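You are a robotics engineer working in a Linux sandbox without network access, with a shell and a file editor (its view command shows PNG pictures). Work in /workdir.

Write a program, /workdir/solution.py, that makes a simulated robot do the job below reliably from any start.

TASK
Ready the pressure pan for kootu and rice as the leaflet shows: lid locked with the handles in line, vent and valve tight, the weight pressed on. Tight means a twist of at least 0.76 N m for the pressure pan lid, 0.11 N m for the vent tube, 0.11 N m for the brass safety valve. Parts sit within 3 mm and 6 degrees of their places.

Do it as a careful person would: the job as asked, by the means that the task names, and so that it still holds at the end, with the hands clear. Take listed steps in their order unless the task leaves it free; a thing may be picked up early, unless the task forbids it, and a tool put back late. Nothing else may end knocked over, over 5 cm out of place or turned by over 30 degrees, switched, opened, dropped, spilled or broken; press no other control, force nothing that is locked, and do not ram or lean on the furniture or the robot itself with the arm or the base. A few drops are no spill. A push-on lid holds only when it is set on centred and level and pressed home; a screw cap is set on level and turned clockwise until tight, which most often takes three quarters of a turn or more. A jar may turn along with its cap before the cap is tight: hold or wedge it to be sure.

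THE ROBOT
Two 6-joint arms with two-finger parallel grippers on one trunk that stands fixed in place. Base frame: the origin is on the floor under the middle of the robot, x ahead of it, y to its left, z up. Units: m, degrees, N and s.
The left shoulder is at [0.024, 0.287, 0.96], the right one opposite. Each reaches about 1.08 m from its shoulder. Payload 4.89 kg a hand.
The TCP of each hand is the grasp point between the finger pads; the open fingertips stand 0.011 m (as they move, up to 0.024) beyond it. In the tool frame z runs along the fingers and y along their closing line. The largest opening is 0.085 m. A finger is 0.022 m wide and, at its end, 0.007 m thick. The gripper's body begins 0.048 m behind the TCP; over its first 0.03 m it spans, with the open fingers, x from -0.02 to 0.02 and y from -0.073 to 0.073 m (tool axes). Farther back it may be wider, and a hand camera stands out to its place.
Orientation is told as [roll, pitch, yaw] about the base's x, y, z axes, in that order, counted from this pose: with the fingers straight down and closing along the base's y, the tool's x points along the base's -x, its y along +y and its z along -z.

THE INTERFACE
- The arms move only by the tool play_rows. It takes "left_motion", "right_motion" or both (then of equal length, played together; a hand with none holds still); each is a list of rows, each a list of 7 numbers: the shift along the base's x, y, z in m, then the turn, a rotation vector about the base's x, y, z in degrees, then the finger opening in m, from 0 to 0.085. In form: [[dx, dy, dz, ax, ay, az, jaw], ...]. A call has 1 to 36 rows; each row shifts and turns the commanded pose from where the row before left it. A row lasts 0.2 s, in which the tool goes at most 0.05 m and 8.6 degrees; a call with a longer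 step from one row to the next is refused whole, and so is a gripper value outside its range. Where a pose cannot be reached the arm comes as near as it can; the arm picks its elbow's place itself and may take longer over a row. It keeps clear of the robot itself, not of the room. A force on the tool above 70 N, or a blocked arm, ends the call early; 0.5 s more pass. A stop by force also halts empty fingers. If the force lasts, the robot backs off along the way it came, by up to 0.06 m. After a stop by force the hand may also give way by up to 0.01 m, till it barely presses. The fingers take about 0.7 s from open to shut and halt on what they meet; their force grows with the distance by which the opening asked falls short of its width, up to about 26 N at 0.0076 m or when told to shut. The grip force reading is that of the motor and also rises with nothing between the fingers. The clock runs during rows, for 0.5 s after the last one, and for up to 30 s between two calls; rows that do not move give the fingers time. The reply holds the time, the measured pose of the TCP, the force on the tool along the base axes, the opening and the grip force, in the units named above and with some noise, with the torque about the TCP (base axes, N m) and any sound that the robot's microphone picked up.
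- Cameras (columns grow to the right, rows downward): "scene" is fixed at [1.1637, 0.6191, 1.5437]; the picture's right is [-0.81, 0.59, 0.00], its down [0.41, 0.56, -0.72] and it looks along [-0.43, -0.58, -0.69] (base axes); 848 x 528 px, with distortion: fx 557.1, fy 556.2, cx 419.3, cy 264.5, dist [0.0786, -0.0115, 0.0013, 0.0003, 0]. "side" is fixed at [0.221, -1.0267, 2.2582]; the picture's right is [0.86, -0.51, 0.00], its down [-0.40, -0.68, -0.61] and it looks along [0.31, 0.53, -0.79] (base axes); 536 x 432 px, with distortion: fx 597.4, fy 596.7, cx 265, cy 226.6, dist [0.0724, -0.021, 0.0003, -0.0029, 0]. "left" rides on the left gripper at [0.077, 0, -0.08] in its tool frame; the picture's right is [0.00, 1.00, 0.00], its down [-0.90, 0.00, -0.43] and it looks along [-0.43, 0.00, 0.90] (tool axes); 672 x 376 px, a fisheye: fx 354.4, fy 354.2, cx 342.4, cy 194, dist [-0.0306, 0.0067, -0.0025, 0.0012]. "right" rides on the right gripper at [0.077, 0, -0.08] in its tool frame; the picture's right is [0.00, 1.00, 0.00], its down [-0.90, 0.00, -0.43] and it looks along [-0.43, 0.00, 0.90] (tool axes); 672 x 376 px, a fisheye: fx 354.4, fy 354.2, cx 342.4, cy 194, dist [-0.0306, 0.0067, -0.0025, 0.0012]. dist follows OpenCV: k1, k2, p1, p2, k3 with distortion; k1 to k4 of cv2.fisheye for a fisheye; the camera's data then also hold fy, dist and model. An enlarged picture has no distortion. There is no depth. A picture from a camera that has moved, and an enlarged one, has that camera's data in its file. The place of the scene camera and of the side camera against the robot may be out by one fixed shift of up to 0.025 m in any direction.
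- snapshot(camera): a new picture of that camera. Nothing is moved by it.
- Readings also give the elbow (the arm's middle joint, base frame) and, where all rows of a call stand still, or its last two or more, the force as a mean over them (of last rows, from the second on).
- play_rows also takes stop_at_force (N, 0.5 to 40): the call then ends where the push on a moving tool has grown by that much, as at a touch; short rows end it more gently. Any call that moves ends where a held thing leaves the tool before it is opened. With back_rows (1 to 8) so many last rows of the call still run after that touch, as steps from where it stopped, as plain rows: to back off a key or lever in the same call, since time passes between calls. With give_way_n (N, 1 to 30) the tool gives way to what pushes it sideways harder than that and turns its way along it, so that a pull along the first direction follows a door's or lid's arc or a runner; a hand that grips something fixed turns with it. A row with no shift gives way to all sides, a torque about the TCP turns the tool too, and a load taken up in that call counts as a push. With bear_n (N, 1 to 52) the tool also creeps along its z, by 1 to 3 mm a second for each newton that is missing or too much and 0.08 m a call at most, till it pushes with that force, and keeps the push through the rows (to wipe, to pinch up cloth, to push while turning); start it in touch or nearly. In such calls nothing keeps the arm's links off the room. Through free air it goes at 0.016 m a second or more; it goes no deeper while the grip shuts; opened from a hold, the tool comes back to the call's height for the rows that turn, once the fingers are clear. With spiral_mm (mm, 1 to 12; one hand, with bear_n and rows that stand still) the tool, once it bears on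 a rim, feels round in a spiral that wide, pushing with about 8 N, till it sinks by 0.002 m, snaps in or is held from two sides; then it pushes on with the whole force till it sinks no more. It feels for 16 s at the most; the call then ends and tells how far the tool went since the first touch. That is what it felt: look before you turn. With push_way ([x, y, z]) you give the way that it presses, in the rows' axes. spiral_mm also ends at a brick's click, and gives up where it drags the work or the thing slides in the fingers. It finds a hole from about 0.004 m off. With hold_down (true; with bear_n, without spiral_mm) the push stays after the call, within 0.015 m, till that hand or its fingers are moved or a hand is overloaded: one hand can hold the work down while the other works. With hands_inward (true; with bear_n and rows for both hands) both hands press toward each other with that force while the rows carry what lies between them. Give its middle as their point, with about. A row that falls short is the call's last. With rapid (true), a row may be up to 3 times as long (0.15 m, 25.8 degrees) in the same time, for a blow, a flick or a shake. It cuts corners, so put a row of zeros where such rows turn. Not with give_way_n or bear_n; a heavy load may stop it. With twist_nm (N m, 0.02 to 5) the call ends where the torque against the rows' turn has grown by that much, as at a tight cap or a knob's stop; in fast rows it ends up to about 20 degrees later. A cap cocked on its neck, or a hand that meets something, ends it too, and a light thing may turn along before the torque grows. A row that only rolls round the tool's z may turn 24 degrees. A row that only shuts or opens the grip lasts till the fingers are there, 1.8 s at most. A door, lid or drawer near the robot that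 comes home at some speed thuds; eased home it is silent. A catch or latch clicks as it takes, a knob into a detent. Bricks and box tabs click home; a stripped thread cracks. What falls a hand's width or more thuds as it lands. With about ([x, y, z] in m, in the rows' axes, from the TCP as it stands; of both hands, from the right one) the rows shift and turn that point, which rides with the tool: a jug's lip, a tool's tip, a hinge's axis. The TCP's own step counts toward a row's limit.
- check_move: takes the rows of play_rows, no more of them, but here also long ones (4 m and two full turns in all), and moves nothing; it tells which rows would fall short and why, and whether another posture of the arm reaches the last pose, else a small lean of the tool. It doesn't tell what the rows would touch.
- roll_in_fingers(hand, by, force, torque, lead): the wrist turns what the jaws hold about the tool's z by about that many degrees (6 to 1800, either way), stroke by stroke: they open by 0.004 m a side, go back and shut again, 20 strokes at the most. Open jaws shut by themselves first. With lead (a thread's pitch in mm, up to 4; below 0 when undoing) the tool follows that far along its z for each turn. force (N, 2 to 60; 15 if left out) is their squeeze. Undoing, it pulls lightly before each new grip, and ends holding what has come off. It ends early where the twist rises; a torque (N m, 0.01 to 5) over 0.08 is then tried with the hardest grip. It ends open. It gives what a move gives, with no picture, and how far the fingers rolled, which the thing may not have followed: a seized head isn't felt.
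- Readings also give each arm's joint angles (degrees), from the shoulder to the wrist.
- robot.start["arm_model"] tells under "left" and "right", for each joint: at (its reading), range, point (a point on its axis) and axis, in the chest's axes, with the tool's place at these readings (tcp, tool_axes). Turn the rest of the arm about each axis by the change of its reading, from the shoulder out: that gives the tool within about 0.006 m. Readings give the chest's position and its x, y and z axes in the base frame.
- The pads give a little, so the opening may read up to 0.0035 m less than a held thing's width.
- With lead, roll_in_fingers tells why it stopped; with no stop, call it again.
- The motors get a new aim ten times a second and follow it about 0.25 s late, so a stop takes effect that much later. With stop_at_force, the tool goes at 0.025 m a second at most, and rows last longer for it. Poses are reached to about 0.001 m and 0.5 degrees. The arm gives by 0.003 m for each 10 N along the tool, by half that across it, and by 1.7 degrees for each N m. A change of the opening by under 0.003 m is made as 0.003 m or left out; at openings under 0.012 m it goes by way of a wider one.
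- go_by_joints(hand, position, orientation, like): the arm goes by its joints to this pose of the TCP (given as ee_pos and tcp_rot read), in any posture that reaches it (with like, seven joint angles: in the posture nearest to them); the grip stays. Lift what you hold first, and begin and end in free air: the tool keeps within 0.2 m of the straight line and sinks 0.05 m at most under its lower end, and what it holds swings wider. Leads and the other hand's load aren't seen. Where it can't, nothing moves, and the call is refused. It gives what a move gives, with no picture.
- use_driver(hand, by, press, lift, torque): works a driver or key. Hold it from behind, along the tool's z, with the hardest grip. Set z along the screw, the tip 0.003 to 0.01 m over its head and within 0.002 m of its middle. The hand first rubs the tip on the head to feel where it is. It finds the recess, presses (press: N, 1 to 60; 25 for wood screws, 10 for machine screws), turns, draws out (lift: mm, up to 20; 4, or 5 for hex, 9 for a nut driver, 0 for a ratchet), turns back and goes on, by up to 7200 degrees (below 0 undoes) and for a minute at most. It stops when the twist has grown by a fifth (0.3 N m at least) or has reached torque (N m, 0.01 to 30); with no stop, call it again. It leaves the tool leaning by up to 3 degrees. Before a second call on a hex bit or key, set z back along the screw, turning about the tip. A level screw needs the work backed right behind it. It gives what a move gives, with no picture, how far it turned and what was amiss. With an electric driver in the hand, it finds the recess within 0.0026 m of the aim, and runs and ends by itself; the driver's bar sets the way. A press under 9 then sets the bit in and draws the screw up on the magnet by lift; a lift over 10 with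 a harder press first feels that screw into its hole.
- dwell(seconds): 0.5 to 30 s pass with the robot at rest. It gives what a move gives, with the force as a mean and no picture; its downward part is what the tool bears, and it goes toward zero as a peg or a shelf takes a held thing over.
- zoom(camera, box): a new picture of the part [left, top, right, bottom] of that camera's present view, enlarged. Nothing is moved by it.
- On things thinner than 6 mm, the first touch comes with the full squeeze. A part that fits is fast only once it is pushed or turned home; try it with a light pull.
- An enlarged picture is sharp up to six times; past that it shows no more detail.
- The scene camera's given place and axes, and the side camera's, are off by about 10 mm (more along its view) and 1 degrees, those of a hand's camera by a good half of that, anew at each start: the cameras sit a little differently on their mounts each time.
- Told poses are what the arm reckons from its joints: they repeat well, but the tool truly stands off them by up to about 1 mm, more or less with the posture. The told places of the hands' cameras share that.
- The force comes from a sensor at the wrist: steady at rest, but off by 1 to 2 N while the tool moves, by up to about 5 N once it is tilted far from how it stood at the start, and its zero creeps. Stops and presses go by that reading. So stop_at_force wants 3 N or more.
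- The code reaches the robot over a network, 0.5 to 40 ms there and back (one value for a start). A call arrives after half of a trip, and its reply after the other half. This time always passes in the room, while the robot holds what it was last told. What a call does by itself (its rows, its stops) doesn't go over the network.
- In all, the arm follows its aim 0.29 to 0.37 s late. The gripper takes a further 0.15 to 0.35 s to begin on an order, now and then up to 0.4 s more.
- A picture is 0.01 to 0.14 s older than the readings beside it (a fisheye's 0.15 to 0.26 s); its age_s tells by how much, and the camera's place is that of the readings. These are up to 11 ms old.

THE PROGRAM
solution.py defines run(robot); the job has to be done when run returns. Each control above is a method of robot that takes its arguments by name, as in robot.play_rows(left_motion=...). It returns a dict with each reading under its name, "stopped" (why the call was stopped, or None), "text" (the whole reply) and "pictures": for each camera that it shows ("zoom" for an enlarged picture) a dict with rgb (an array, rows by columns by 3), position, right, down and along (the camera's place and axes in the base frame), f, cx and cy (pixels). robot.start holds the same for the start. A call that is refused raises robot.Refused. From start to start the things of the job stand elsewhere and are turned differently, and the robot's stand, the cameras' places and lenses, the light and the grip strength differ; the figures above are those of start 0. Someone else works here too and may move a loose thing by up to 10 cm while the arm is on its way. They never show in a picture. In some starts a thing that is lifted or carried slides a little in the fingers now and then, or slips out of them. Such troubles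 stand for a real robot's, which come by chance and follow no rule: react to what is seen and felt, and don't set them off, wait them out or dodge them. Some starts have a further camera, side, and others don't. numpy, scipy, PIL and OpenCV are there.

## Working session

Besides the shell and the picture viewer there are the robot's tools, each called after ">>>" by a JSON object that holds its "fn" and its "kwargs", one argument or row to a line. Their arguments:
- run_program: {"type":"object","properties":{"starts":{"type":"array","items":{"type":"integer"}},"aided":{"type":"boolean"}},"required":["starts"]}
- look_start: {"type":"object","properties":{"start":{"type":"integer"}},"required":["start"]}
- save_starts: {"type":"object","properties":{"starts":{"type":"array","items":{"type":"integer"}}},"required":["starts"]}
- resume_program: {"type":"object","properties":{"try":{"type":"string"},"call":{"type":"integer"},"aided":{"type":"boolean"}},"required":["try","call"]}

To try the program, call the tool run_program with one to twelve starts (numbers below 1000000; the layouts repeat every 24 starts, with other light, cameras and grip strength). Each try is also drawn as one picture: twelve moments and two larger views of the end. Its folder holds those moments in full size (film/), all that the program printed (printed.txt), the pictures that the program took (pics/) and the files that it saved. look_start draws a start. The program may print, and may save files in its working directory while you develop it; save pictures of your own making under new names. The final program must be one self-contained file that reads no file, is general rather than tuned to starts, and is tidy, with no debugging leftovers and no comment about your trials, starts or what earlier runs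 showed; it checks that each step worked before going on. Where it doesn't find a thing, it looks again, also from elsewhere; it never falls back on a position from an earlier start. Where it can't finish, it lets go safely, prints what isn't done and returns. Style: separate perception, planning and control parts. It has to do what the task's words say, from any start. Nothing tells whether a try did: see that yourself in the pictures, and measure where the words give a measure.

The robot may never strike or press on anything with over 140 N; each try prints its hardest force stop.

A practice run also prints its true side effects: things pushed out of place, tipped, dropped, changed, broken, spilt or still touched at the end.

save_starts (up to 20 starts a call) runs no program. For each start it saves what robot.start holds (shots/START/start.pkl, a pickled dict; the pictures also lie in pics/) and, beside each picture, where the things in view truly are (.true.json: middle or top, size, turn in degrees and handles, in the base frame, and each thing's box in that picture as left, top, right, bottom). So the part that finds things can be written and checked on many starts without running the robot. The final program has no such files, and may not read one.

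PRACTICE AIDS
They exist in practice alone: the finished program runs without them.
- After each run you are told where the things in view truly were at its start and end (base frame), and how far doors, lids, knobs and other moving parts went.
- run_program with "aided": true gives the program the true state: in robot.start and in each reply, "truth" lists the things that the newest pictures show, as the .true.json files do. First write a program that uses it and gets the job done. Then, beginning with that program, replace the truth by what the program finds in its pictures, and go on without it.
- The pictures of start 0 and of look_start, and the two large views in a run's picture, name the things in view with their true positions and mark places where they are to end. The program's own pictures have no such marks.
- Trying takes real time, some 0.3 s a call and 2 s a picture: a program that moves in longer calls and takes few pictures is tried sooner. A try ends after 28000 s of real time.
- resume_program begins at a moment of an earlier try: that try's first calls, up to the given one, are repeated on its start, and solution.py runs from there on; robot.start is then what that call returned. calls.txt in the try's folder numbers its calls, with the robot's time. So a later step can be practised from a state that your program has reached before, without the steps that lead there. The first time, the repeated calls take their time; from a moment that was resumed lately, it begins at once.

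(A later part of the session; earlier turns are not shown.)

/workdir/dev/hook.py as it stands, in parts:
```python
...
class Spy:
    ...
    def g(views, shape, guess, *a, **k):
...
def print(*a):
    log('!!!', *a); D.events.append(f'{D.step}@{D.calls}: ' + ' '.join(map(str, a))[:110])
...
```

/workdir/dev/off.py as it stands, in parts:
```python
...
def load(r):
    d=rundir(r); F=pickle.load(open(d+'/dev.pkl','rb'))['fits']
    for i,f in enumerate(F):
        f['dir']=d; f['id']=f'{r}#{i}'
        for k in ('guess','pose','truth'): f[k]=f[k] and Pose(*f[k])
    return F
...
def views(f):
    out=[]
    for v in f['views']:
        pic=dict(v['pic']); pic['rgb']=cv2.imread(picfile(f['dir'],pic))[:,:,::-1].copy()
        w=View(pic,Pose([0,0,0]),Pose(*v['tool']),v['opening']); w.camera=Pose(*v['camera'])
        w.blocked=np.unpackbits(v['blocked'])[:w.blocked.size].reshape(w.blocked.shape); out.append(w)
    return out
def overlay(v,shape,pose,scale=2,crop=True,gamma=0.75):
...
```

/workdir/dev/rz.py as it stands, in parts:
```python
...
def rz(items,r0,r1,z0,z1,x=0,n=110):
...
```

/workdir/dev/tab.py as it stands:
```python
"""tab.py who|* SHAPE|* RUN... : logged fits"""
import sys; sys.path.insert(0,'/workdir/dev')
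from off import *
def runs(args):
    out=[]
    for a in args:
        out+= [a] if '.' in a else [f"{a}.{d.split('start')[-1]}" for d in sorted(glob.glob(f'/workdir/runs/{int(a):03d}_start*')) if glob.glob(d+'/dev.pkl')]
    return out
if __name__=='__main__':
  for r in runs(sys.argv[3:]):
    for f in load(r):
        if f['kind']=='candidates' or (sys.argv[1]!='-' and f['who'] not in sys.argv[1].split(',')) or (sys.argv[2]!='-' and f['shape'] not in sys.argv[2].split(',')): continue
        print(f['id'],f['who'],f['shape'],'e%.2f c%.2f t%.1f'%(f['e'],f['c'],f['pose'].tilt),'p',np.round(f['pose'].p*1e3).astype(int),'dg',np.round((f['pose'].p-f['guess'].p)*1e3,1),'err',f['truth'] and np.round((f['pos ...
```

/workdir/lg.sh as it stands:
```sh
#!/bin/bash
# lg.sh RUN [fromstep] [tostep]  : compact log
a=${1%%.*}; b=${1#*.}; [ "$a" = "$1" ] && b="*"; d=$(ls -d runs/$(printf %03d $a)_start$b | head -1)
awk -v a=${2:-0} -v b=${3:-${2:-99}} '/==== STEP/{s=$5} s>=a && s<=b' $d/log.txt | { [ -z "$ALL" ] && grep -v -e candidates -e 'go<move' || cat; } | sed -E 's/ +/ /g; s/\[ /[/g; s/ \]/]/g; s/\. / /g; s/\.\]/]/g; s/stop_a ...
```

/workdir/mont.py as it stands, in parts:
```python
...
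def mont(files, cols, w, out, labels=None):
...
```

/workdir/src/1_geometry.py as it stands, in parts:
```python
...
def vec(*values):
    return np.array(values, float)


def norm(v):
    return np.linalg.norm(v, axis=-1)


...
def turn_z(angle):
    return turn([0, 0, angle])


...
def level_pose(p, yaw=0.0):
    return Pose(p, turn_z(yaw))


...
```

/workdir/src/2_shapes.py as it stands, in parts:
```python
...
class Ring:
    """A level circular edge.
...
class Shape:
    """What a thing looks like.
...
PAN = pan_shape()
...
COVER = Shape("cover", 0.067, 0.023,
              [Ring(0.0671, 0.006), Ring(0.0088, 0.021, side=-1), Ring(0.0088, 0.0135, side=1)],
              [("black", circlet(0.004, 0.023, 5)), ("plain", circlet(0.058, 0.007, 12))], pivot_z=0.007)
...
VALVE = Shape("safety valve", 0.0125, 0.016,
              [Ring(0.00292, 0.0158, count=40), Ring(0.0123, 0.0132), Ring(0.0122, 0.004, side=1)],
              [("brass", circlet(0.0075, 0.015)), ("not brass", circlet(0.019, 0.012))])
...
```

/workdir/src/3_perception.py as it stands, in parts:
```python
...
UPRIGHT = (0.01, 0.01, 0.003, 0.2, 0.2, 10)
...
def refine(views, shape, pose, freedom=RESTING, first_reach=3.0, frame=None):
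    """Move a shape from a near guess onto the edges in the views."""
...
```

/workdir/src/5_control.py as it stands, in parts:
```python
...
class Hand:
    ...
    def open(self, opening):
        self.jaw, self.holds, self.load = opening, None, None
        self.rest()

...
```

View /workdir/tmp/a.png

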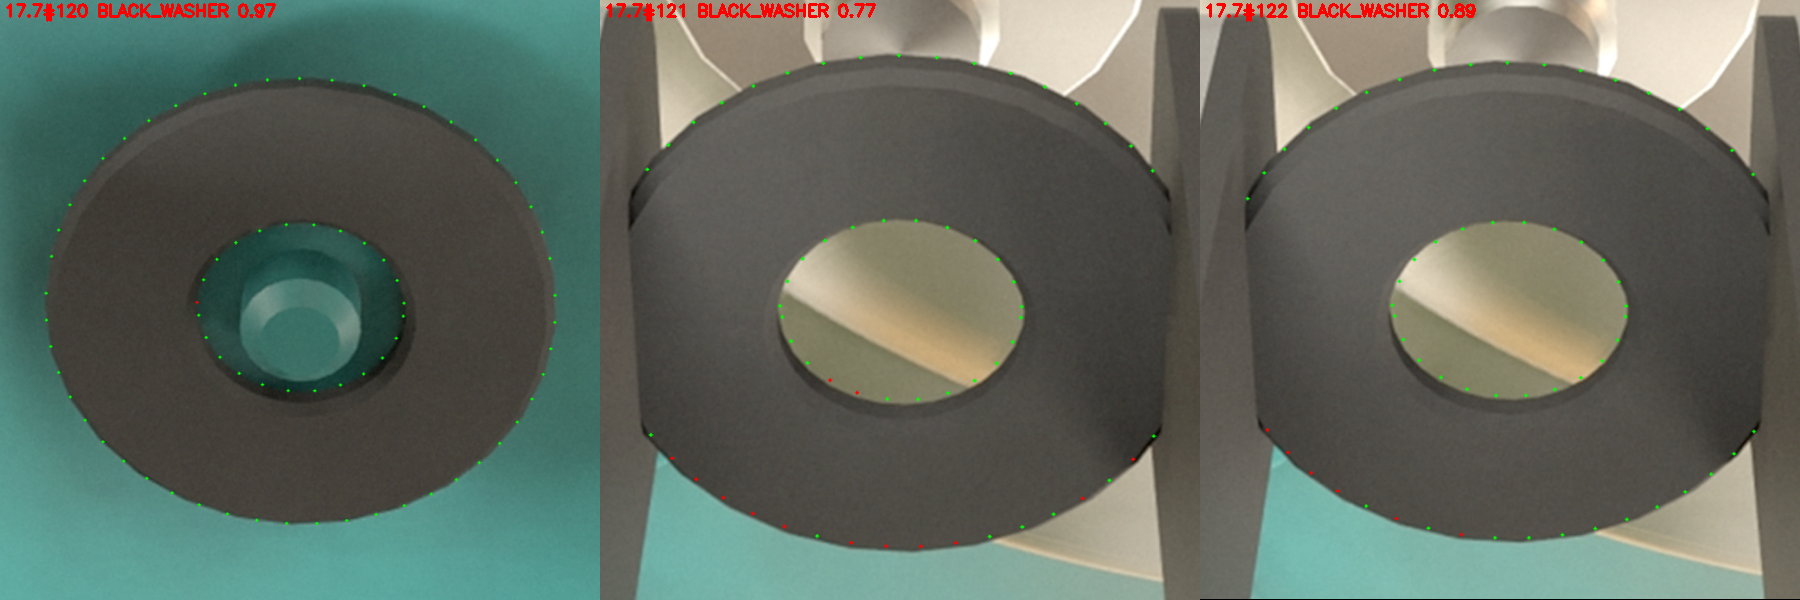

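```bash
cd /workdir && ./lg.sh 17.9 11 11 | grep -A22 "open<leave" | head -24 | cut -c1-260; ./lg.sh 17.9 13 13 | head -9 | cut -c1-200; ./lg.sh 17.13 1 1 | head -12 | cut -c1-200
```

```text
[227 488s] L open<leave [796.3 86.9 916.9] [-0.3 0.4 55.2] w28.4 F [0.2 0.8 -0.4] 
[228 490s] L settle<screw_on [797.1 86.1 917] [-0.3 0.4 55.2] w28.4 F [-0.4 0.6 -0.4] 
[229 492s] L settle<screw_on [796 85.8 916.6] [-0.3 0.4 55.2] w28.4 F [0 0.3 -0.5] 
[230 569s] L screw_on<<lambda> {by: 1800, force: 30, torque: 0.2, lead: 1.25} [795.7 86.2 913.4] [0.3 -0.3 -127.8] w28.4 F [-0 0.4 -0.5] {fingers rolled: 1121.0, strokes: 8} => PAN[795.6 85.8 740] y179 t0 CABBAGE[795 86 791] y-93 t0 RED_WASHER[796 86 883] y-83
[231 637s] L screw_on<<lambda> {by: 1800, force: 30, torque: 0.2, lead: 1.25} [795.5 86.3 913.4] [-0.6 -0.6 -14.8] w28.4 F [1 -0.8 0.2] {fingers rolled: 396.0, strokes: 8} => RICE[795 86 752] y-94 t0 COVER[794 87 830] y-93 t0 RED_WASHER[796 86 883] y-90 t0 LID
[232 704s] L screw_on<<lambda> {by: 1800, force: 30, torque: 0.2, lead: 1.25} [795.3 86 913.5] [-0.5 0.4 38.6] w28.8 F [0.5 -0.4 -0.5] {fingers rolled: 403.0, strokes: 8} => TRIVET[795 85 745] y179 t0 RICE[795 85 752] y-94 t0 RED_WASHER[795 86 883] y-93 t0 VEN
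[233 706s] L go<rise [795.4 86 965.4] [-0.5 0.4 38.6] w28.8 F [0.4 -0.2 -0.5] 
[235 709s] #105 locate VENT 068_zoom [795.6 85.7 886.2] y46.6 t0.1 e0.90 c0.03 dg [-0.6 -0.5 0.2] err [-0.4 -0.3 1.2] 29.6 0.5s
[237 711s] #106 refine VENT 069_zoom [795.6 85.7 886.7] y46.4 t0.1 e0.83 c0.18 dg [0 -0.1 0.8] err [-0.4 -0.3 1.7] 29.4 0.1s
[237 711s] #107 refine VENT 069_zoom [795.5 85.3 888.6] y46.9 t0.3 e0.53 c0.18 dg [-0.1 -0.4 -0.3] err [-0.5 -0.7 3.6] 29.9 0.0s
[237 711s] #108 refine VENT 069_zoom [795.5 85.3 891.9] y44.4 t0.0 e0.42 c0.14 dg [-0.1 -0.4 -0.1] err [-0.5 -0.7 6.9] 27.4 0.0s
[237 711s] !!! Trouble: the vent tube does not come tight.
[238 713s] L go<rise [787.9 75 1005.6] [0 0 55] w84.8 F [0.2 0.2 -0.7] 
[240 718s] L lower_to<screw_on {sf: 4.0} [795.7 85.2 912.6] [0.2 0.1 55] w27.6 F [0.5 -0.1 -0.5] 
[241 746s] L screw_on<<lambda> {by: -240, force: 30, lead: -1.25} [795.8 85.4 912.9] [0.1 0.3 114.4] w28.4 F [0.4 0.8 -0.7] {fingers rolled: -240.0, strokes: 3} => RED_WASHER[795 86 883] y-89 t0 VENT[796 86 885] y-38 t0
[242 808s] L screw_on<<lambda> {by: 1800, force: 30, torque: 0.2, lead: 1.25} [795.6 85.3 912.7] [-0.2 -1 -81.4] w28.4 F [0.4 0.1 -0.3] {fingers rolled: 519.0, strokes: 8} => COVER[794 86 830] y-93 t0 RED_WASHER[795 86 883] y-93 t0 VENT[796 86 885] y-43 t0
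[243 877s] L screw_on<<lambda> {by: 1800, force: 30, torque: 0.2, lead: 1.25} [795.9 85.3 912.1] [-0.3 -0.7 -29.4] w28.8 F [0 0.4 -0.3] {stopped: the twist at the wrist rose to the torque asked for, fingers rolled: 443.0, strokes: 9} => RED_WASHER[795 86 883] 
[244 879s] L go<rise [796.3 85.3 964] [-0.3 -0.7 -29.4] w29.2 F [-0.2 0.3 -0.3] 
[246 883s] #109 locate VENT 070_zoom [795.3 85.7 885.8] y44.2 t0.2 e0.89 c0.03 dg [-0.9 -0.5 -0.2] err [0.3 -0.3 0.8] -29.8 0.4s
[248 885s] #110 refine VENT 071_zoom [795.3 85.6 886.4] y44.0 t0.1 e0.79 c0.21 dg [0 -0.1 0.5] err [0.3 -0.4 1.4] -30.0 0.1s
[248 885s] #111 refine VENT 071_zoom [795.2 85.5 887.8] y43.2 t0.1 e0.57 c0.24 dg [-0.1 -0.2 -1.1] err [0.2 -0.5 2.8] 29.2 0.0s
[248 885s] #112 refine VENT 071_zoom [795.2 85.4 891.8] y43.8 t0.1 e0.36 c0.18 dg [-0.1 -0.3 -0.2] err [0.2 -0.6 6.8] 29.8 0.0s
[248 885s] !!! The vent tube is down on its washer and holds 0.2 N m.
[267 917s] ==== STEP 13 the safety valve tight
[269 922s] #122 locate VALVE 078_zoom [686.5 344.6 744.1] y-60.0 t0.0 e0.67 c0.82 dg [1.2 0.5 0.1] err [-0.5 -0.4 0.1] -0.0 0.3s
[271 927s] #123 refine VALVE 079_zoom [686.5 344.6 745] y60.0 t0.0 e0.54 c0.93 dg [-0 0.1 0.8] err [-0.5 -0.4 1] -0.0 0.1s
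[271 927s] #124 refine VALVE 079_zoom [686.6 344.6 744.8] y60.0 t0.0 e0.37 c0.71 dg [0.1 -0.1 -0.1] err [-0.4 -0.4 0.8] -0.0 0.0s
[271 927s] !!! Trouble: the safety valve is no longer where it was seen.
[272 929s] L go<rise [685.9 344.5 836.5] [-0.1 0.2 60] w40.4 F [0 0.1 -0.5] 
[274 931s] #125 locate VALVE 080_zoom [686.9 345 744.2] y60.0 t0.0 e0.80 c0.82 dg [0.4 0.5 0] err [-0.1 0 0.2] 0.0 0.4s
[276 933s] #126 refine VALVE 081_zoom [686.9 344.9 745.6] y60.0 t0.0 e0.62 c0.82 dg [-0 -0.2 1.5] err [-0.1 -0.1 1.6] -0.0 0.1s
[276 933s] #127 refine VALVE 081_zoom [687.2 344.8 745.5] y60.0 t0.0 e0.83 c0.61 dg [0.3 -0.1 -0.1] err [0.2 -0.2 1.5] -0.0 0.0s
[17 42s] ==== STEP 1 the pan drawn within reach
[23 59s] #21 locate PAN 011_zoom [870.6 -104.5 744] y128.8 t0.0 e0.18 c0.82 dg [18.1 13 4] err [-58 -104.5 4] -51.2 0.8s
[25 61s] #22 locate PAN 012_zoom [828.6 -120.3 744] y108.5 t0.0 e0.12 c0.72 dg [12.3 3.1 4] err [-100 -120.3 4] -71.5 1.3s
[29 70s] #25 locate PAN 014_zoom [830.9 314.4 740] y18.9 t0.0 e0.18 c0.04 dg [1.2 18.1 0] err [-97.7 314.4 0] -161.1 0.7s
[31 75s] #26 locate PAN 015_zoom [849.4 -373.9 744.1] y-75.8 t0.0 e0.23 c0.03 dg [5.7 10.6 4.1] err [-79.2 -373.9 4.1] 104.2 0.8s
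[35 85s] #29 locate PAN 017_zoom [679.9 -87.5 744] y33.5 t0.0 e0.10 c0.68 dg [3.3 -12.2 4] err [-248.7 -87.5 4] -146.5 0.7s
[35 85s] !!! Trouble: the pressure pan was not found.
[36 87s] R go<rise [658.9 -75.2 1059.5] [0.2 0.1 -0.1] w85.2 F [-0.1 -0.4 0] 
[38 90s] #30 locate PAN 018_zoom [870.7 -104.4 744] y129.0 t0.0 e0.16 c0.82 dg [18.2 13.1 4] err [-57.9 -104.4 4] -51.0 1.6s
[42 98s] #33 locate PAN 020_zoom [928.4 -0.2 740.9] y179.3 t0.1 e0.73 c0.86 dg [1.1 1.7 0.9] err [-0.2 -0.2 0.9] -0.7 0.9s
[46 106s] #34 locate PAN 022_zoom [928.4 -0.5 740.8] y179.3 t0.1 e0.71 c0.86 dg [0.2 -0.1 0.8] err [-0.2 -0.5 0.8] -0.7 0.8s
[49 114s] R lower_to<hold_pan {sf: 6} [699.7 2.2 835.5] [-0.9 -69.8 0.1] w60.4 F [0 -1 0.4] 
```

```bash
cd /workdir && ALL=1 ./lg.sh 17.13 0 1 | grep "candidates PAN" | cut -c1-120; cat > tmp/v.py <<'E'
import sys; sys.path.insert(0,'/workdir/dev')
from tab import *
ims=[];seen=set()
F=load('17.13')
for f in F[:34]:
    if f['kind']=='candidates' and f['shape']=='PAN' and f['views'][0]['pic']['file'] not in seen:
        seen.add(f['views'][0]['pic']['file']); ims.append(overlay(views(f)[0],PAN,F[33]['pose'],crop=False))
F=load('17.9')
for i in (124,127): ims.append(overlay(views(F[i])[0],VALVE,F[i]['pose'],crop=False)[250:1100])
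mont(ims,3,660,'/workdir/tmp/a.png',['']*9)
E
python3 tmp/v.py
```

```text
[3 5s] #8 candidates PAN 001_right [768.6 -32.6 741.3] y21.9 t0.0 e0.16 c0.49 dg [0 0 0] err [-160 -32.6 1.3] -158.1 4.1
[3 5s] #9 candidates PAN 001_right [753.9 -63.5 739.6] y10.3 t0.0 e0.17 c0.40 dg [0 0 0] err [-174.7 -63.5 -0.4] -169.7 
[19 47s] #17 candidates PAN 009_right [759.9 -41 738.6] y22.7 t0.0 e0.18 c0.66 dg [0 0 0] err [-168.7 -41 -1.4] -157.3 3
[19 47s] #18 candidates PAN 009_right [716.7 -72.3 739.2] y27.0 t0.0 e0.16 c0.71 dg [0 0 0] err [-211.9 -72.3 -0.8] -153
[21 53s] #19 candidates PAN 010_right [852.5 -117.5 740.3] y133.2 t0.0 e0.23 c0.85 dg [0 0 0] err [-76.1 -117.5 0.3] -46
[21 53s] #20 candidates PAN 010_right [816.3 -123.3 740] y115.3 t0.0 e0.23 c0.79 dg [0 0 0] err [-112.3 -123.3 0] -64.7 
[27 65s] #23 candidates PAN 013_right [829.7 296.3 739.3] y11.8 t0.0 e0.38 c0.42 dg [0 0 0] err [-98.9 296.3 -0.7] -168.
[27 65s] #24 candidates PAN 013_right [843.7 -384.5 739.9] y-68.8 t0.1 e0.26 c0.72 dg [0 0 0] err [-84.9 -384.5 -0.1] 11
[33 78s] #27 candidates PAN 016_right [676.6 -75.3 740.1] y29.3 t0.0 e0.21 c0.76 dg [0 0 0] err [-252 -75.3 0.1] -150.7 
[33 78s] #28 candidates PAN 016_right [715.8 -76.9 741.4] y43.3 t0.0 e0.17 c0.75 dg [0 0 0] err [-212.8 -76.9 1.4] -136.
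[40 92s] #31 candidates PAN 019_right [927.2 -1.9 741.2] y179.2 t0.1 e0.79 c0.95 dg [0 0 0] err [-1.4 -1.9 1.2] -0.8 4.0
[40 92s] #32 candidates PAN 019_right [753.3 130.2 738.3] y-150.3 t0.0 e0.22 c0.42 dg [0 0 0] err [-175.3 130.2 -1.7] 29
```

View /workdir/tmp/a.png

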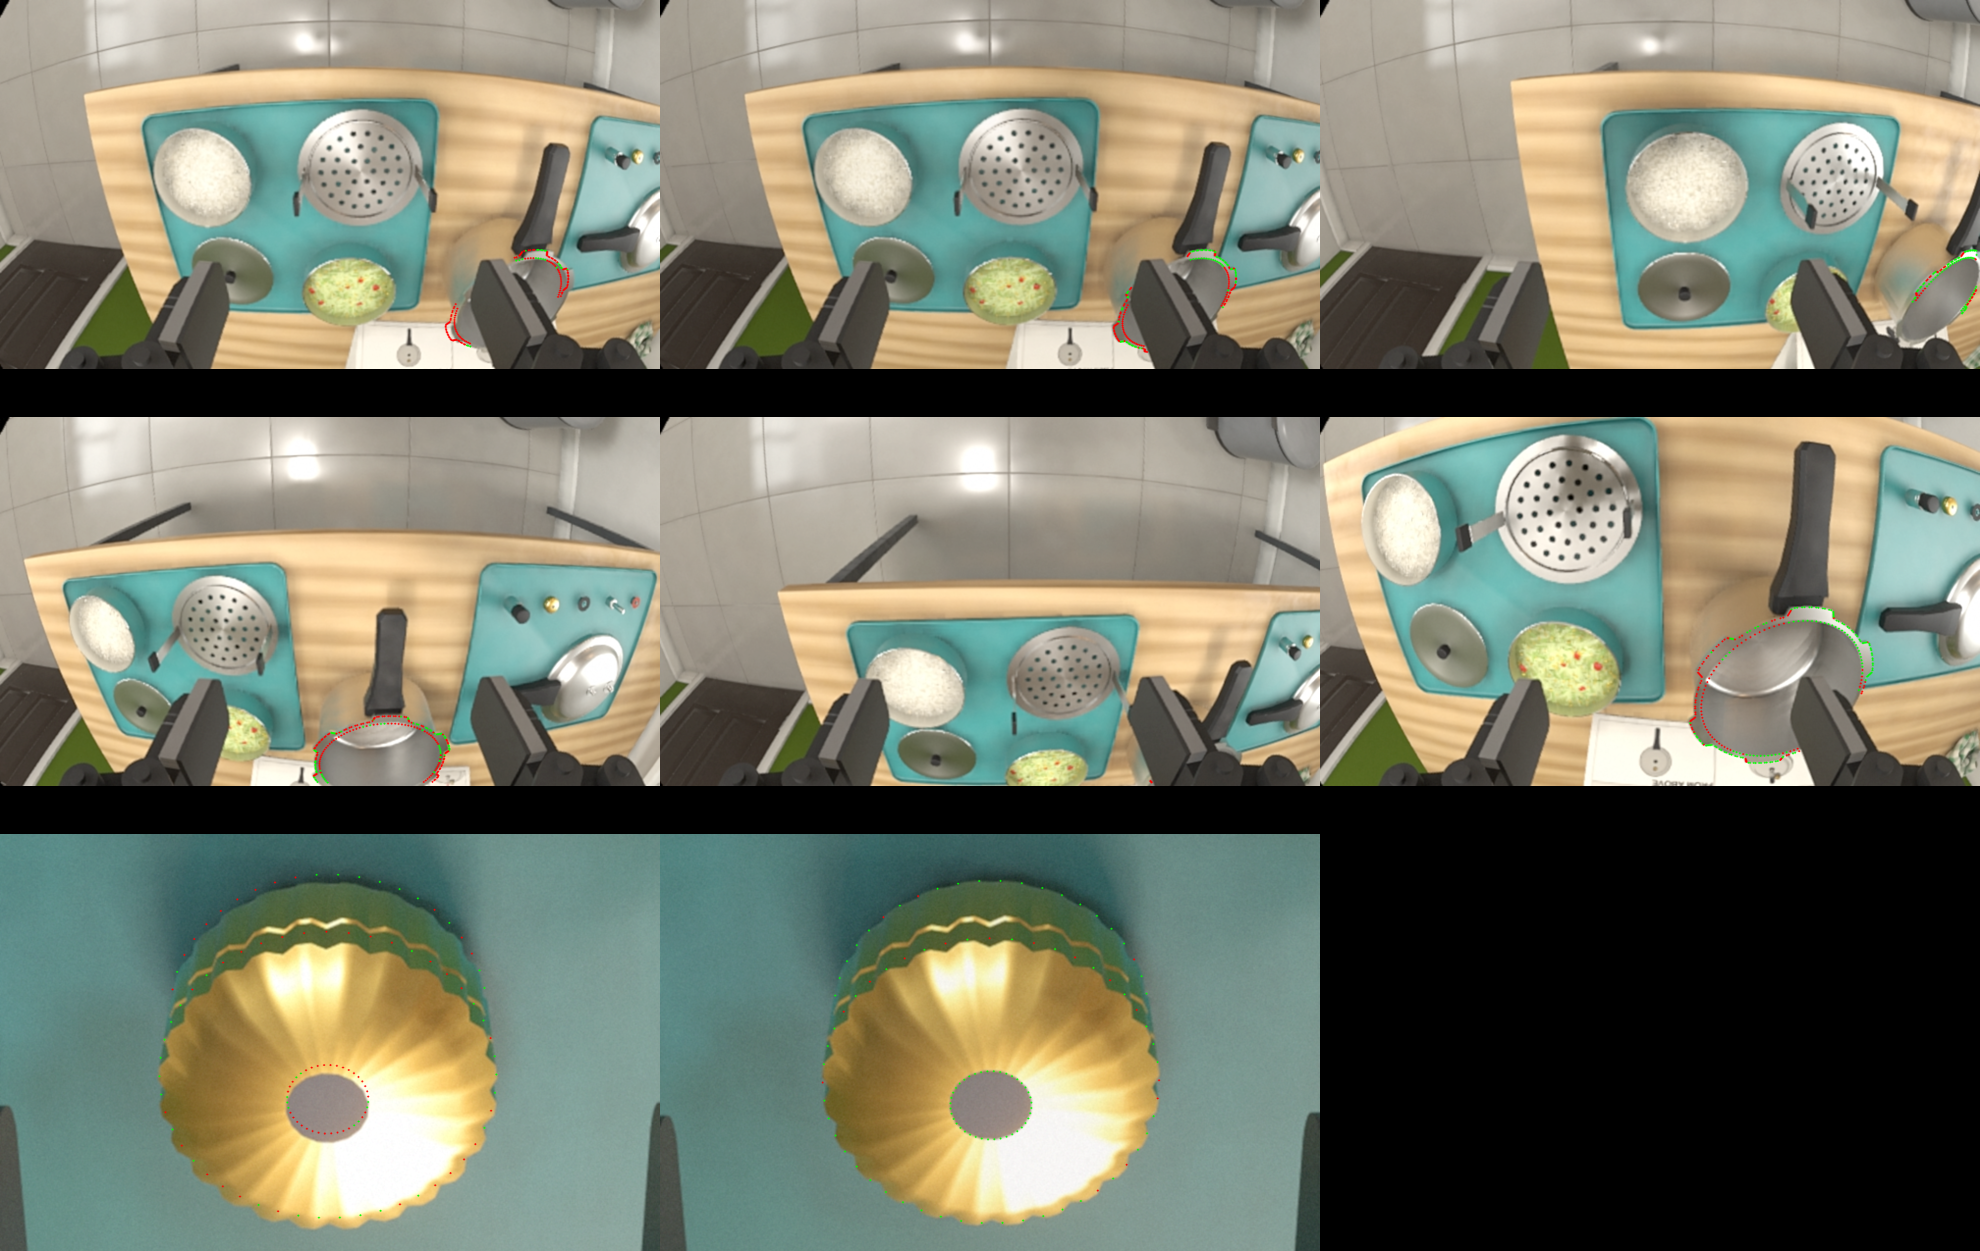

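```bash
cd /workdir && cat > tmp/v.py <<'E'
import sys; sys.path.insert(0,'/workdir/dev')
from tab import *
from rz import rz
np.set_printoptions(precision=1)
C2=Shape("cover", 0.067, 0.023,[Ring(0.0669, 0.006,side=-1), Ring(0.0087, 0.021, side=-1)],COVER.colours,pivot_z=.007)
cov={'find':[],'near':[]}
for r in runs(['17','16']):
  F=load(r); seen=set(); out=[]
  for i,f in enumerate(F):
    if f['shape']=='COVER' and f['kind']!='candidates' and f['e']>.55 and f['who'] in('find','pick','see_load') and f['pose'].tilt<1 and f['who'] not in seen:
        seen.add(f['who']); v=views(f)[-1]; g=refine([v],C2,level_pose(f['pose'].p),UPRIGHT,4); cov['find' if f['who']=='find' else 'near'].append((v,g.pose)); out+=[f['who'],'%.2f'%g.edges,(g.pose.p-f['truth'].p)*1e3]
  print(r,*out)
ims=[]
for k in cov: ims+=rz(cov[k],.063,.071,-.002,.010,n=80)[:1]+rz(cov[k],.004,.012,.003,.025,n=110)[:1]
mont(ims,4,300,'/workdir/tmp/a.png',['']*4)
E
python3 tmp/v.py
```

```text
17.1 find 0.99 [ 1.2 -0.   0.7] pick 0.97 [ 0.5 -0.4  1.6] see_load 0.97 [0.6 0.4 1.3]
17.10 find 0.98 [0.6 0.1 0.1] pick 0.98 [-0.1 -0.2  0.6] see_load 0.88 [-0.8  0.1  0.6]
17.11 find 0.99 [ 1.1 -0.6  0.7] pick 0.98 [ 0.5 -0.9  0.8] see_load 0.86 [ 0.2 -0.3  2. ]
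17.13 find 0.99 [ 0.3 -0.4  0.1] pick 0.97 [-0.  -0.7  0.3] see_load 0.84 [-0.2 -0.1  1.1]
17.14 find 0.99 [0.9 0.3 0.9] pick 0.99 [0.7 0.  1.4] see_load 0.95 [0.3 0.8 1. ]
17.15 find 0.99 [-0.1  0.5 -0. ] pick 0.96 [-0.7  0.3  0.4] see_load 0.86 [-0.8 -0.1  0.1]
17.6 find 0.99 [-0.3  0.1 -0.9] pick 0.98 [-0.9  0.1 -0.3] see_load 0.90 [-0.3 -0.4  0.4]
17.7 find 0.99 [0.1 0.5 0.2] pick 0.98 [-0.5  0.2  0.3] see_load 0.85 [-0.9 -0.4  0.2]
17.8 find 0.88 [ 2.3  0.1 -0.6] pick 0.99 [ 0.9 -0.3  1.6] see_load 0.89 [ 1.  -0.1  1.7]
17.9 find 0.99 [-0.7  0.1 -0.8] pick 0.98 [-1.3  0.2 -0.3] see_load 0.91 [-0.8  0.3 -0.4]
16.0 find 0.99 [0.5 1.4 1. ] pick 0.98 [-0.2  0.9  1. ] see_load 0.98 [-0.4  0.8  0.8]
16.1 find 0.99 [ 1.2 -0.4  0.2] pick 0.96 [ 0.5 -0.4  0.8] see_load 0.88 [0.5 0.8 1.4]
16.12 find 0.99 [ 0.4  0.3 -0.6] pick 0.97 [-0.   0.1 -0.5] see_load 0.92 [-0.6  0.7 -0.4]
16.23 find 0.99 [ 0.5 -0.7  0.2] pick 0.97 [ 0.2 -1.2  0.7] see_load 0.85 [ 0.5 -0.9  0.8]
16.3 find 0.99 [0.9 0.4 0.5] pick 0.97 [0.2 0.1 0.6] see_load 0.87 [0.4 0.6 1.4]
16.6
 near (66.60,10.00 0.87) (66.45,6.10 0.86) (66.30,2.80 0.86) (65.40,3.25 0.84) (65.55,5.20 0.83) (65.25,1.15 0.83)
 far  (66.90,6.10 0.76)
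 near (9.00,19.80 0.56) (9.00,23.20 0.54) (7.80,23.40 0.49) (8.40,25.00 0.49) (8.80,15.00 0.45) (8.40,10.40 0.44)
 far  (8.80,20.40 0.80)
 near (66.45,5.50 0.82) (66.45,4.75 0.81) (66.60,8.20 0.81) (66.75,9.55 0.81) (63.60,4.75 0.56) (63.75,5.65 0.56)
 far  (66.75,6.55 0.76) (70.95,9.40 0.26) (70.35,10.00 0.26) (70.95,7.75 0.25) (63.60,4.45 0.21) (63.75,1.60 0.20)
 near (6.80,5.40 0.46) (9.20,9.80 0.37) (8.20,24.00 0.34) (8.80,22.20 0.27) (8.60,18.00 0.24) (8.40,16.00 0.23)
 far  (8.60,21.00 0.75)
```

```bash
cd /workdir && ls runs/017_start7 | head -20; cat > dev/moved.py <<'E'
import sys; sys.path.insert(0,'/workdir/dev')
from tab import *
N={'pressure pan':'PAN','lifting trivet':'TRIVET','rice pan':'RICE','cabbage pan':'CABBAGE','flat pan cover':'COVER','pressure pan lid':'LID','red washer':'RED_WASHER','black washer':'BLACK_WASHER','vent tube':'VENT','brass safety valve':'VALVE','small whistle weight':'WEIGHT'}
for r in runs(sys.argv[1:]):
    s=r.split('.')[1]; st={}
    for fn in glob.glob(f'/workdir/shots/{s}/pics/*.true.json'):
        j=json.load(open(fn)); 
        for t in (j if isinstance(j,list) else j.get('things',[])):
            if t['name'] in N: st[N[t['name']]]=np.array(t['centre'])[:2]-(turn_z(t['yaw'])@vec({'PAN':.0666,'LID':.0645}.get(N[t['name']],0),0,0))[:2]
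    seen=set()
    for f in load(r):
        if f['who']=='find' and f['truth'] and f['shape'] in st and f['shape'] not in seen and f['e']>.4:
            seen.add(f['shape']); d=norm(f['truth'].p[:2]-st[f['shape']])
            if d>.003: print(r,f['shape'],d)
    print(r,len(seen),end='; ')
E
python3 dev/moved.py 15 16 17; python3 -c "
import pickle; s=pickle.load(open('shots/0/start.pkl','rb')); 
for k in ('left','right'): print([(j['at'],j['range']) for j in s['arm_model'][k]['joints']] if 'joints' in s['arm_model'][k] else s['arm_model'][k])"
```

```text
calls.txt
dev.pkl
film
film.png
log.txt
pics
printed.txt
solution.py
15.12 0; 15.23 4; 15.4 11; 16.0 11; 16.1 RED_WASHER 0.09786725703727471
16.1 LID 0.06180250531860879
16.1 7; 16.12 11; 16.23 11; 16.3 11; 16.6 3; 17.1 5; 17.10 11; 17.11 11; 17.13 11; 17.14 11; 17.15 11; 17.6 11; 17.7 TRIVET 0.030149626863362696
17.7 11; 17.8 11; 17.9 11; {'at': [15.25, 5.82, 0.0, 88.75, 94.57, 89.98, 15.27], 'range': [[-170.0, 170.0], [-95.0, 112.0], [0.0, 0.0], [2.0, 164.0], [-66.0, 273.0], [-170.0, 170.0], [-175.0, 175.0]], 'point': [[0.06, 0.42, 0.0], [0.0237, 0.2869, 0.0], [0.0237, 0.2869, 0.0], [0.0997, 0.4019, 0.4228], [0.4767, 0.2991, 0.3916], [0.4433, 0.1766, 0.3916], [0.5398, 0.1503, 0.2916]], 'axis': [[0.0, 0.0, -1.0], [0.263, 0.9648, 0.0], [0.0, 0.0, 0.0], [0.263, 0.9648, 0.0], [-0.263, -0.9648, 0.0], [0.9648, -0.263, 0.0001], [0.0, 0.0004, 1.0]], 'slides': [False, False, False, False, False, False, False], 'tcp': [0.5398, 0.1502, 0.1496], 'tool_axes': [[-1.0, -0.0004, 0.0], [-0.0004, 1.0, -0.0004], [0.0, -0.0004, -1.0]]}
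{'at': [2.52, 3.94, 0.0, 100.06, 104.0, 89.8, 2.59], 'range': [[-170.0, 170.0], [-95.0, 112.0], [0.0, 0.0], [2.0, 164.0], [-66.0, 273.0], [-170.0, 170.0], [-175.0, 175.0]], 'point': [[0.06, -0.42, 0.0], [0.0539, -0.2821, 0.0], [0.0539, -0.2821, 0.0], [0.0888, -0.4117, 0.424], [0.4688, -0.395, 0.3292], [0.4633, -0.2681, 0.3292], [0.5632, -0.2634, 0.2292]], 'axis': [[0.0, 0.0, 1.0], [-0.0439, 0.999, 0.0], [0.0, 0.0, 0.0], [-0.0439, 0.999, 0.0], [0.0439, -0.999, 0.0], [-0.999, -0.0439, -0.0001], [-0.0001, 0.0035, -1.0]], 'slides': [False, False, False, False, False, False, False], 'tcp': [0.5632, -0.2629, 0.0872], 'tool_axes': [[-1.0, 0.0012, 0.0001], [0.0012, 1.0, 0.0035], [-0.0001, 0.0035, -1.0]]}
```

```bash
cd /workdir && wc -l src/*.py && cat src/1_geometry.py src/2_shapes.py
```

```text
  127 src/1_geometry.py
  191 src/2_shapes.py
  343 src/3_perception.py
  199 src/4_planning.py
  135 src/5_control.py
  535 src/6_task.py
 1530 total
"""Ready the pressure pan as its leaflet shows.

The trivet, the rice pan, the cabbage pan and the cover go in; the lid is set on and turned home;
then come the red washer, the vent tube, the black washer, the safety valve and the weight.

Parts of this file: geometry, the shapes of the things, perception, planning, control, the job.
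Units: m, degrees, N, s.
"""
from functools import cached_property

import cv2
import numpy as np
from scipy.optimize import least_squares
from scipy.spatial.transform import Rotation


class Trouble(Exception):
    """A step did not come out as it should."""


# ======================================================================================
# Geometry
# ======================================================================================

UP = np.array([0.0, 0.0, 1.0])
FINGERS_DOWN = np.diag([-1.0, 1.0, -1.0])


def vec(*values):
    return np.array(values, float)


def norm(v):
    return np.linalg.norm(v, axis=-1)


def unit(v):
    return v / (np.linalg.norm(v, axis=-1, keepdims=True) + 1e-12)


def turn(rotation_vector):
    return Rotation.from_rotvec(rotation_vector, degrees=True).as_matrix()


def turn_vector(matrix):
    return Rotation.from_matrix(matrix).as_rotvec(degrees=True)


def turn_z(angle):
    return turn([0, 0, angle])


def wrap(angle, period=360.0):
    return (angle + period / 2) % period - period / 2


def swing(direction):
    """The rotation vector of the least turn that takes UP to a direction."""
    axis = np.cross(UP, direction)
    return unit(axis) * np.degrees(np.arctan2(norm(axis), direction[2]))


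class Pose:
    """A place p and axes R (as columns)."""

    def __init__(self, p, R=None):
        self.p = np.array(p, float)
        self.R = np.eye(3) if R is None else R

    def __matmul__(self, other):
        if isinstance(other, Pose):
            return Pose(self.p + self.R @ other.p, self.R @ other.R)
        return self.p + np.asarray(other, float) @ self.R.T

    def inverse(self):
        return Pose(-self.R.T @ self.p, self.R.T)

    def shifted(self, shift):
        return Pose(self.p + shift, self.R)

    def raised(self, height):
        return self.shifted(UP * height)

    def at_height(self, z):
        return self.raised(z - self.p[2])

    def turned(self, matrix, about):
        return Pose(about + matrix @ (self.p - about), matrix @ self.R)

    @property
    def yaw(self):
        level = turn(-swing(self.R[:, 2])) @ self.R
        return np.degrees(np.arctan2(level[1, 0], level[0, 0]))

    @property
    def tilt(self):
        return norm(swing(self.R[:, 2]))


def level_pose(p, yaw=0.0):
    return Pose(p, turn_z(yaw))


def hand_pose(p, yaw=0.0, slant=0.0):
    """A tool pose with the fingers down, then slanted forward and turned about the vertical."""
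    return Pose(p, turn_z(yaw) @ turn([0, -slant, 0]) @ FINGERS_DOWN)


def apart(a, b):
    """The level distance between two poses."""
    return norm((a.p - b.p)[:2])


def fingertip(opening):
    """How far the fingertips stand beyond the TCP; they swing on links of 57.5 mm."""
    return np.sqrt(0.0575 ** 2 - (opening / 2 - 0.0057) ** 2) - 0.0334


def grid(*axes):
    return np.stack(np.meshgrid(*axes, indexing="ij"), -1).reshape(-1, len(axes))


def span(half, step):
    count = int(round(half / step))
    return np.arange(-count, count + 1) * step


# ======================================================================================
# The shapes of the things: each in its own frame, z up from its foot, x along its handle
# ======================================================================================

TABLE_Z = 0.740
TRAY_Z = 0.744


class Ring:
    """A level circular edge.

    side: keep only the half near (1) or far from (-1) the eye; gap: the angle left out at a handle.
    """

    def __init__(self, radius, z, x=0.0, y=0.0, side=0, count=None, gap=0.0):
        self.radius, self.middle, self.side = radius, vec(x, y, z), side
        self.round = x == 0 and y == 0 and side == 0
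        count = count or int(np.clip(radius * 4000, 16, 120))
        angles = np.radians(gap / 2 + (np.arange(count) + 0.5) * (360 - gap) / count)
        self.outward = np.c_[np.cos(angles), np.sin(angles), np.zeros(count)]

    def samples(self, eye):
        outward = self.outward[self.side * (self.outward @ (eye - self.middle) - self.radius) >= 0]
        return self.middle + self.radius * outward, np.cross(UP, outward)


class Flanks:
    """The two outlines of an upright cylinder."""

    round = False

    def __init__(self, radius, low, high, x=0.0):
        self.radius, self.x = radius, x
        self.heights = np.linspace(low, high, max(4, int((high - low) / 0.0025)))

    def samples(self, eye):
        bearing = np.arctan2(eye[1], eye[0] - self.x)
        spread = np.arccos(min(1.0, self.radius / np.hypot(eye[0] - self.x, eye[1])))
        points = np.array([[self.x + self.radius * np.cos(a), self.radius * np.sin(a), z]
                           for a in (bearing - spread, bearing + spread) for z in self.heights])
        return points, np.tile(UP, (len(points), 1))


class Line:
    """Straight edges through a row of corners."""

    round = False

    def __init__(self, corners, spacing=0.004):
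        corners = np.array(corners, float)
        points, tangents = [], []
        for a, b in zip(corners[:-1], corners[1:]):
            count = max(2, int(norm(b - a) / spacing))
            points += [a + (b - a) * (k + 1) / (count + 1) for k in range(count)]
            tangents += [unit(b - a)] * count
        self.fixed = np.array(points), np.array(tangents)

    def samples(self, eye):
        return self.fixed


def polar(radius, angle, z):
    return turn_z(angle) @ vec(radius, 0, z)


def circlet(radius, z, count=8):
    return np.array([polar(radius, 360 * k / count, z) for k in range(count)])


def mirrored(corners):
    return [Line(corners), Line(np.array(corners) * [1, -1, 1])]


class Shape:
    """What a thing looks like.

    edges: its sharp edges; colours: (colour, points) that hold however it is turned about z;
    marks: the same for points that turn with it; period: the turn after which it looks alike;
    columns: upright cylinders (x, radius, top) that hold it.
    """

    def __init__(self, name, radius, height, edges, colours=(), marks=(), period=0,
                 rest_z=TRAY_Z, pivot_z=None, columns=None):
        self.name, self.radius, self.height, self.edges = name, radius, height, edges
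        self.colours = [(colour, np.array(points, float)) for colour, points in colours]
        self.marks = [(colour, np.array(points, float)) for colour, points in marks]
        self.period, self.rest_z = period, rest_z
        self.columns = columns or [(0, radius, height)]
        self.pivot = vec(0, 0, height / 2 if pivot_z is None else pivot_z)

    def samples(self, eye, round_only=False):
        found = [edge.samples(eye) for edge in self.edges if edge.round or not round_only]
        return np.concatenate([f[0] for f in found]), np.concatenate([f[1] for f in found])


def pan_shape():
    z, edges = 0.112, [Ring(0.0838, 0.112)]
    for lug in range(0, 360, 60):
        edges += [Line([polar(0.0965, lug + a, z) for a in np.linspace(-15.4, 8.6, 7)]),
                  Line([polar(0.0895, lug + a, z) for a in np.linspace(12, 41, 7)]),
                  Line([polar(0.0965, lug + 8.6, z), polar(0.0895, lug + 11.4, z)], 0.0012),
                  Line([polar(0.0965, lug - 15.4, z), polar(0.0895, lug - 18.4, z)], 0.0012)]
    handle = [(x, y, 0.106) for x in np.linspace(0.115, 0.215, 6) for y in (-0.009, 0.009)]
    return Shape("pressure pan", 0.097, z, edges, [("plain", circlet(0.087, z, 12))],
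                 [("black", handle)], period=360, rest_z=TABLE_Z, pivot_z=z,
                 columns=[(0, 0.097, z)] + [(x, 0.02, 0.108) for x in np.linspace(0.11, 0.215, 6)])


def trivet_shape():
    z, edges = 0.007, [Ring(0.0788, 0.0068), Ring(0.0635, 0.0068, count=40)]
    for radius, count in ((0.016, 6), (0.033, 12), (0.050, 18)):
        edges += [Ring(0.0036, z, x, y, count=8) for x, y, _ in circlet(radius, z, count)]
    grips = [(x, y, 0.095) for x in (-0.072, 0.072) for y in (-0.006, 0, 0.006)]
    return Shape("trivet", 0.079, 0.100, edges, [("plain", circlet(0.073, z, 12))],
                 [("black", grips)], period=180, pivot_z=z)


def inner_pan_shape(name, colour):
    food = np.vstack([circlet(0.003, 0.031, 3), circlet(0.022, 0.031, 5), circlet(0.045, 0.031)])
    return Shape(name, 0.066, 0.044, [Ring(0.0662, 0.0436), Ring(0.0643, 0.0442)],
                 [(colour, food), ("not black", circlet(0.004, 0.025, 5))], pivot_z=0.044)


def stud_edges(boss, stud, top, x=0.0, z=0.0):
    return [Ring(boss, z, x), Flanks(stud, z + 0.003, z + top - 0.002, x),
            Ring(stud - 0.0009, z + top, x)]


VENT_SEAT = vec(0, 0, 0.0378)
VALVE_SEAT = vec(-0.050, 0, 0.036)


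def lid_shape():
    edges = [Ring(0.0996, 0.0123, gap=32)]
    edges += stud_edges(0.0118, 0.004, 0.0118, VENT_SEAT[0], VENT_SEAT[2])
    edges += stud_edges(0.0134, 0.005, 0.0116, VALVE_SEAT[0], VALVE_SEAT[2])
    edges += mirrored([(0.082, 0.0246, 0.030), (0.099, 0.0241, 0.0298), (0.118, 0.0199, 0.029),
                       (0.136, 0.0172, 0.0283), (0.162, 0.0145, 0.026)])
    handle = [(x, y, 0.028) for x in np.linspace(0.09, 0.21, 6) for y in (-0.009, 0.009)]
    return Shape("lid", 0.101, 0.050, edges, [("plain", circlet(0.088, 0.015, 12))],
                 [("black", handle)], period=360,
                 columns=[(0, 0.101, 0.020), (0, 0.078, 0.038), (0, 0.006, 0.05), (-0.05, 0.006, 0.05)]
                 + [(x, 0.022, 0.032) for x in np.linspace(0.1, 0.215, 6)])


def washer_edges(outer, inner):
    return [Ring(outer, 0.0005, side=1), Ring(outer, 0.0015, side=-1),
            Ring(inner, 0.0015, side=1, count=24), Ring(inner, 0.0005, side=-1, count=24)]


def washer_shape(name, colour, outer, inner):
    return Shape(name, outer, 0.002, washer_edges(outer, inner),
                 [(colour, circlet((outer + inner) / 2, 0.002)),
                  ("not " + colour, np.vstack([circlet(outer + 0.004, 0.002), circlet(0, 0.002)]))],
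                 rest_z=0.753)


def vent_shape():
    edges = [Ring(0.003, 0.042, count=24), Ring(0.0013, 0.042), Flanks(0.0046, 0.015, 0.038),
             Line([polar(0.0099, a, 0.013) for a in range(0, 361, 60)], 0.0012)]
    top = np.vstack([circlet(0.0068, 0.013), circlet(0.002, 0.042, 3)])
    return Shape("vent tube", 0.0098, 0.042, edges,
                 [("steel", top), ("not steel", circlet(0.017, 0.013))], period=60)


PAN = pan_shape()
TRIVET = trivet_shape()
RICE = inner_pan_shape("rice pan", "steel")
CABBAGE = inner_pan_shape("cabbage pan", "green")
COVER = Shape("cover", 0.067, 0.023,
              [Ring(0.0671, 0.006), Ring(0.0088, 0.021, side=-1), Ring(0.0088, 0.0135, side=1)],
              [("black", circlet(0.004, 0.023, 5)), ("plain", circlet(0.058, 0.007, 12))], pivot_z=0.007)
LID = lid_shape()
RED_WASHER = washer_shape("red washer", "red", 0.01096, 0.0043)
BLACK_WASHER = washer_shape("black washer", "black", 0.01296, 0.0053)
VENT = vent_shape()
VALVE = Shape("safety valve", 0.0125, 0.016,
              [Ring(0.00292, 0.0158, count=40), Ring(0.0123, 0.0132), Ring(0.0122, 0.004, side=1)],
              [("brass", circlet(0.0075, 0.015)), ("not brass", circlet(0.019, 0.012))])
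WEIGHT = Shape("weight", 0.0115, 0.046,
               [Ring(0.0108, 0.0444), Ring(0.0109, 0.0271, side=1), Ring(0.0109, 0.025, side=1),
                Flanks(0.011, 0.032, 0.044), Flanks(0.0113, 0.002, 0.024)],
               [("black", np.vstack([circlet(0.007, 0.046), circlet(0, 0.046)])),
                ("not black", circlet(0.019, 0.040))])
VENT_STUD = Shape("vent stud", 0.012, 0.012, stud_edges(0.0118, 0.004, 0.0118))
VALVE_STUD = Shape("valve stud", 0.0135, 0.012, stud_edges(0.0134, 0.005, 0.0116))
HANDLE_END = [("black", grid([0.232], span(0.008, 0.008), [0.096, 0.100, 0.104])),
              ("not black", grid([0.232], [-0.026, 0.026], [0.096, 0.100, 0.104]))]
SEATS = {VENT_STUD: VENT_SEAT, VALVE_STUD: VALVE_SEAT}
```

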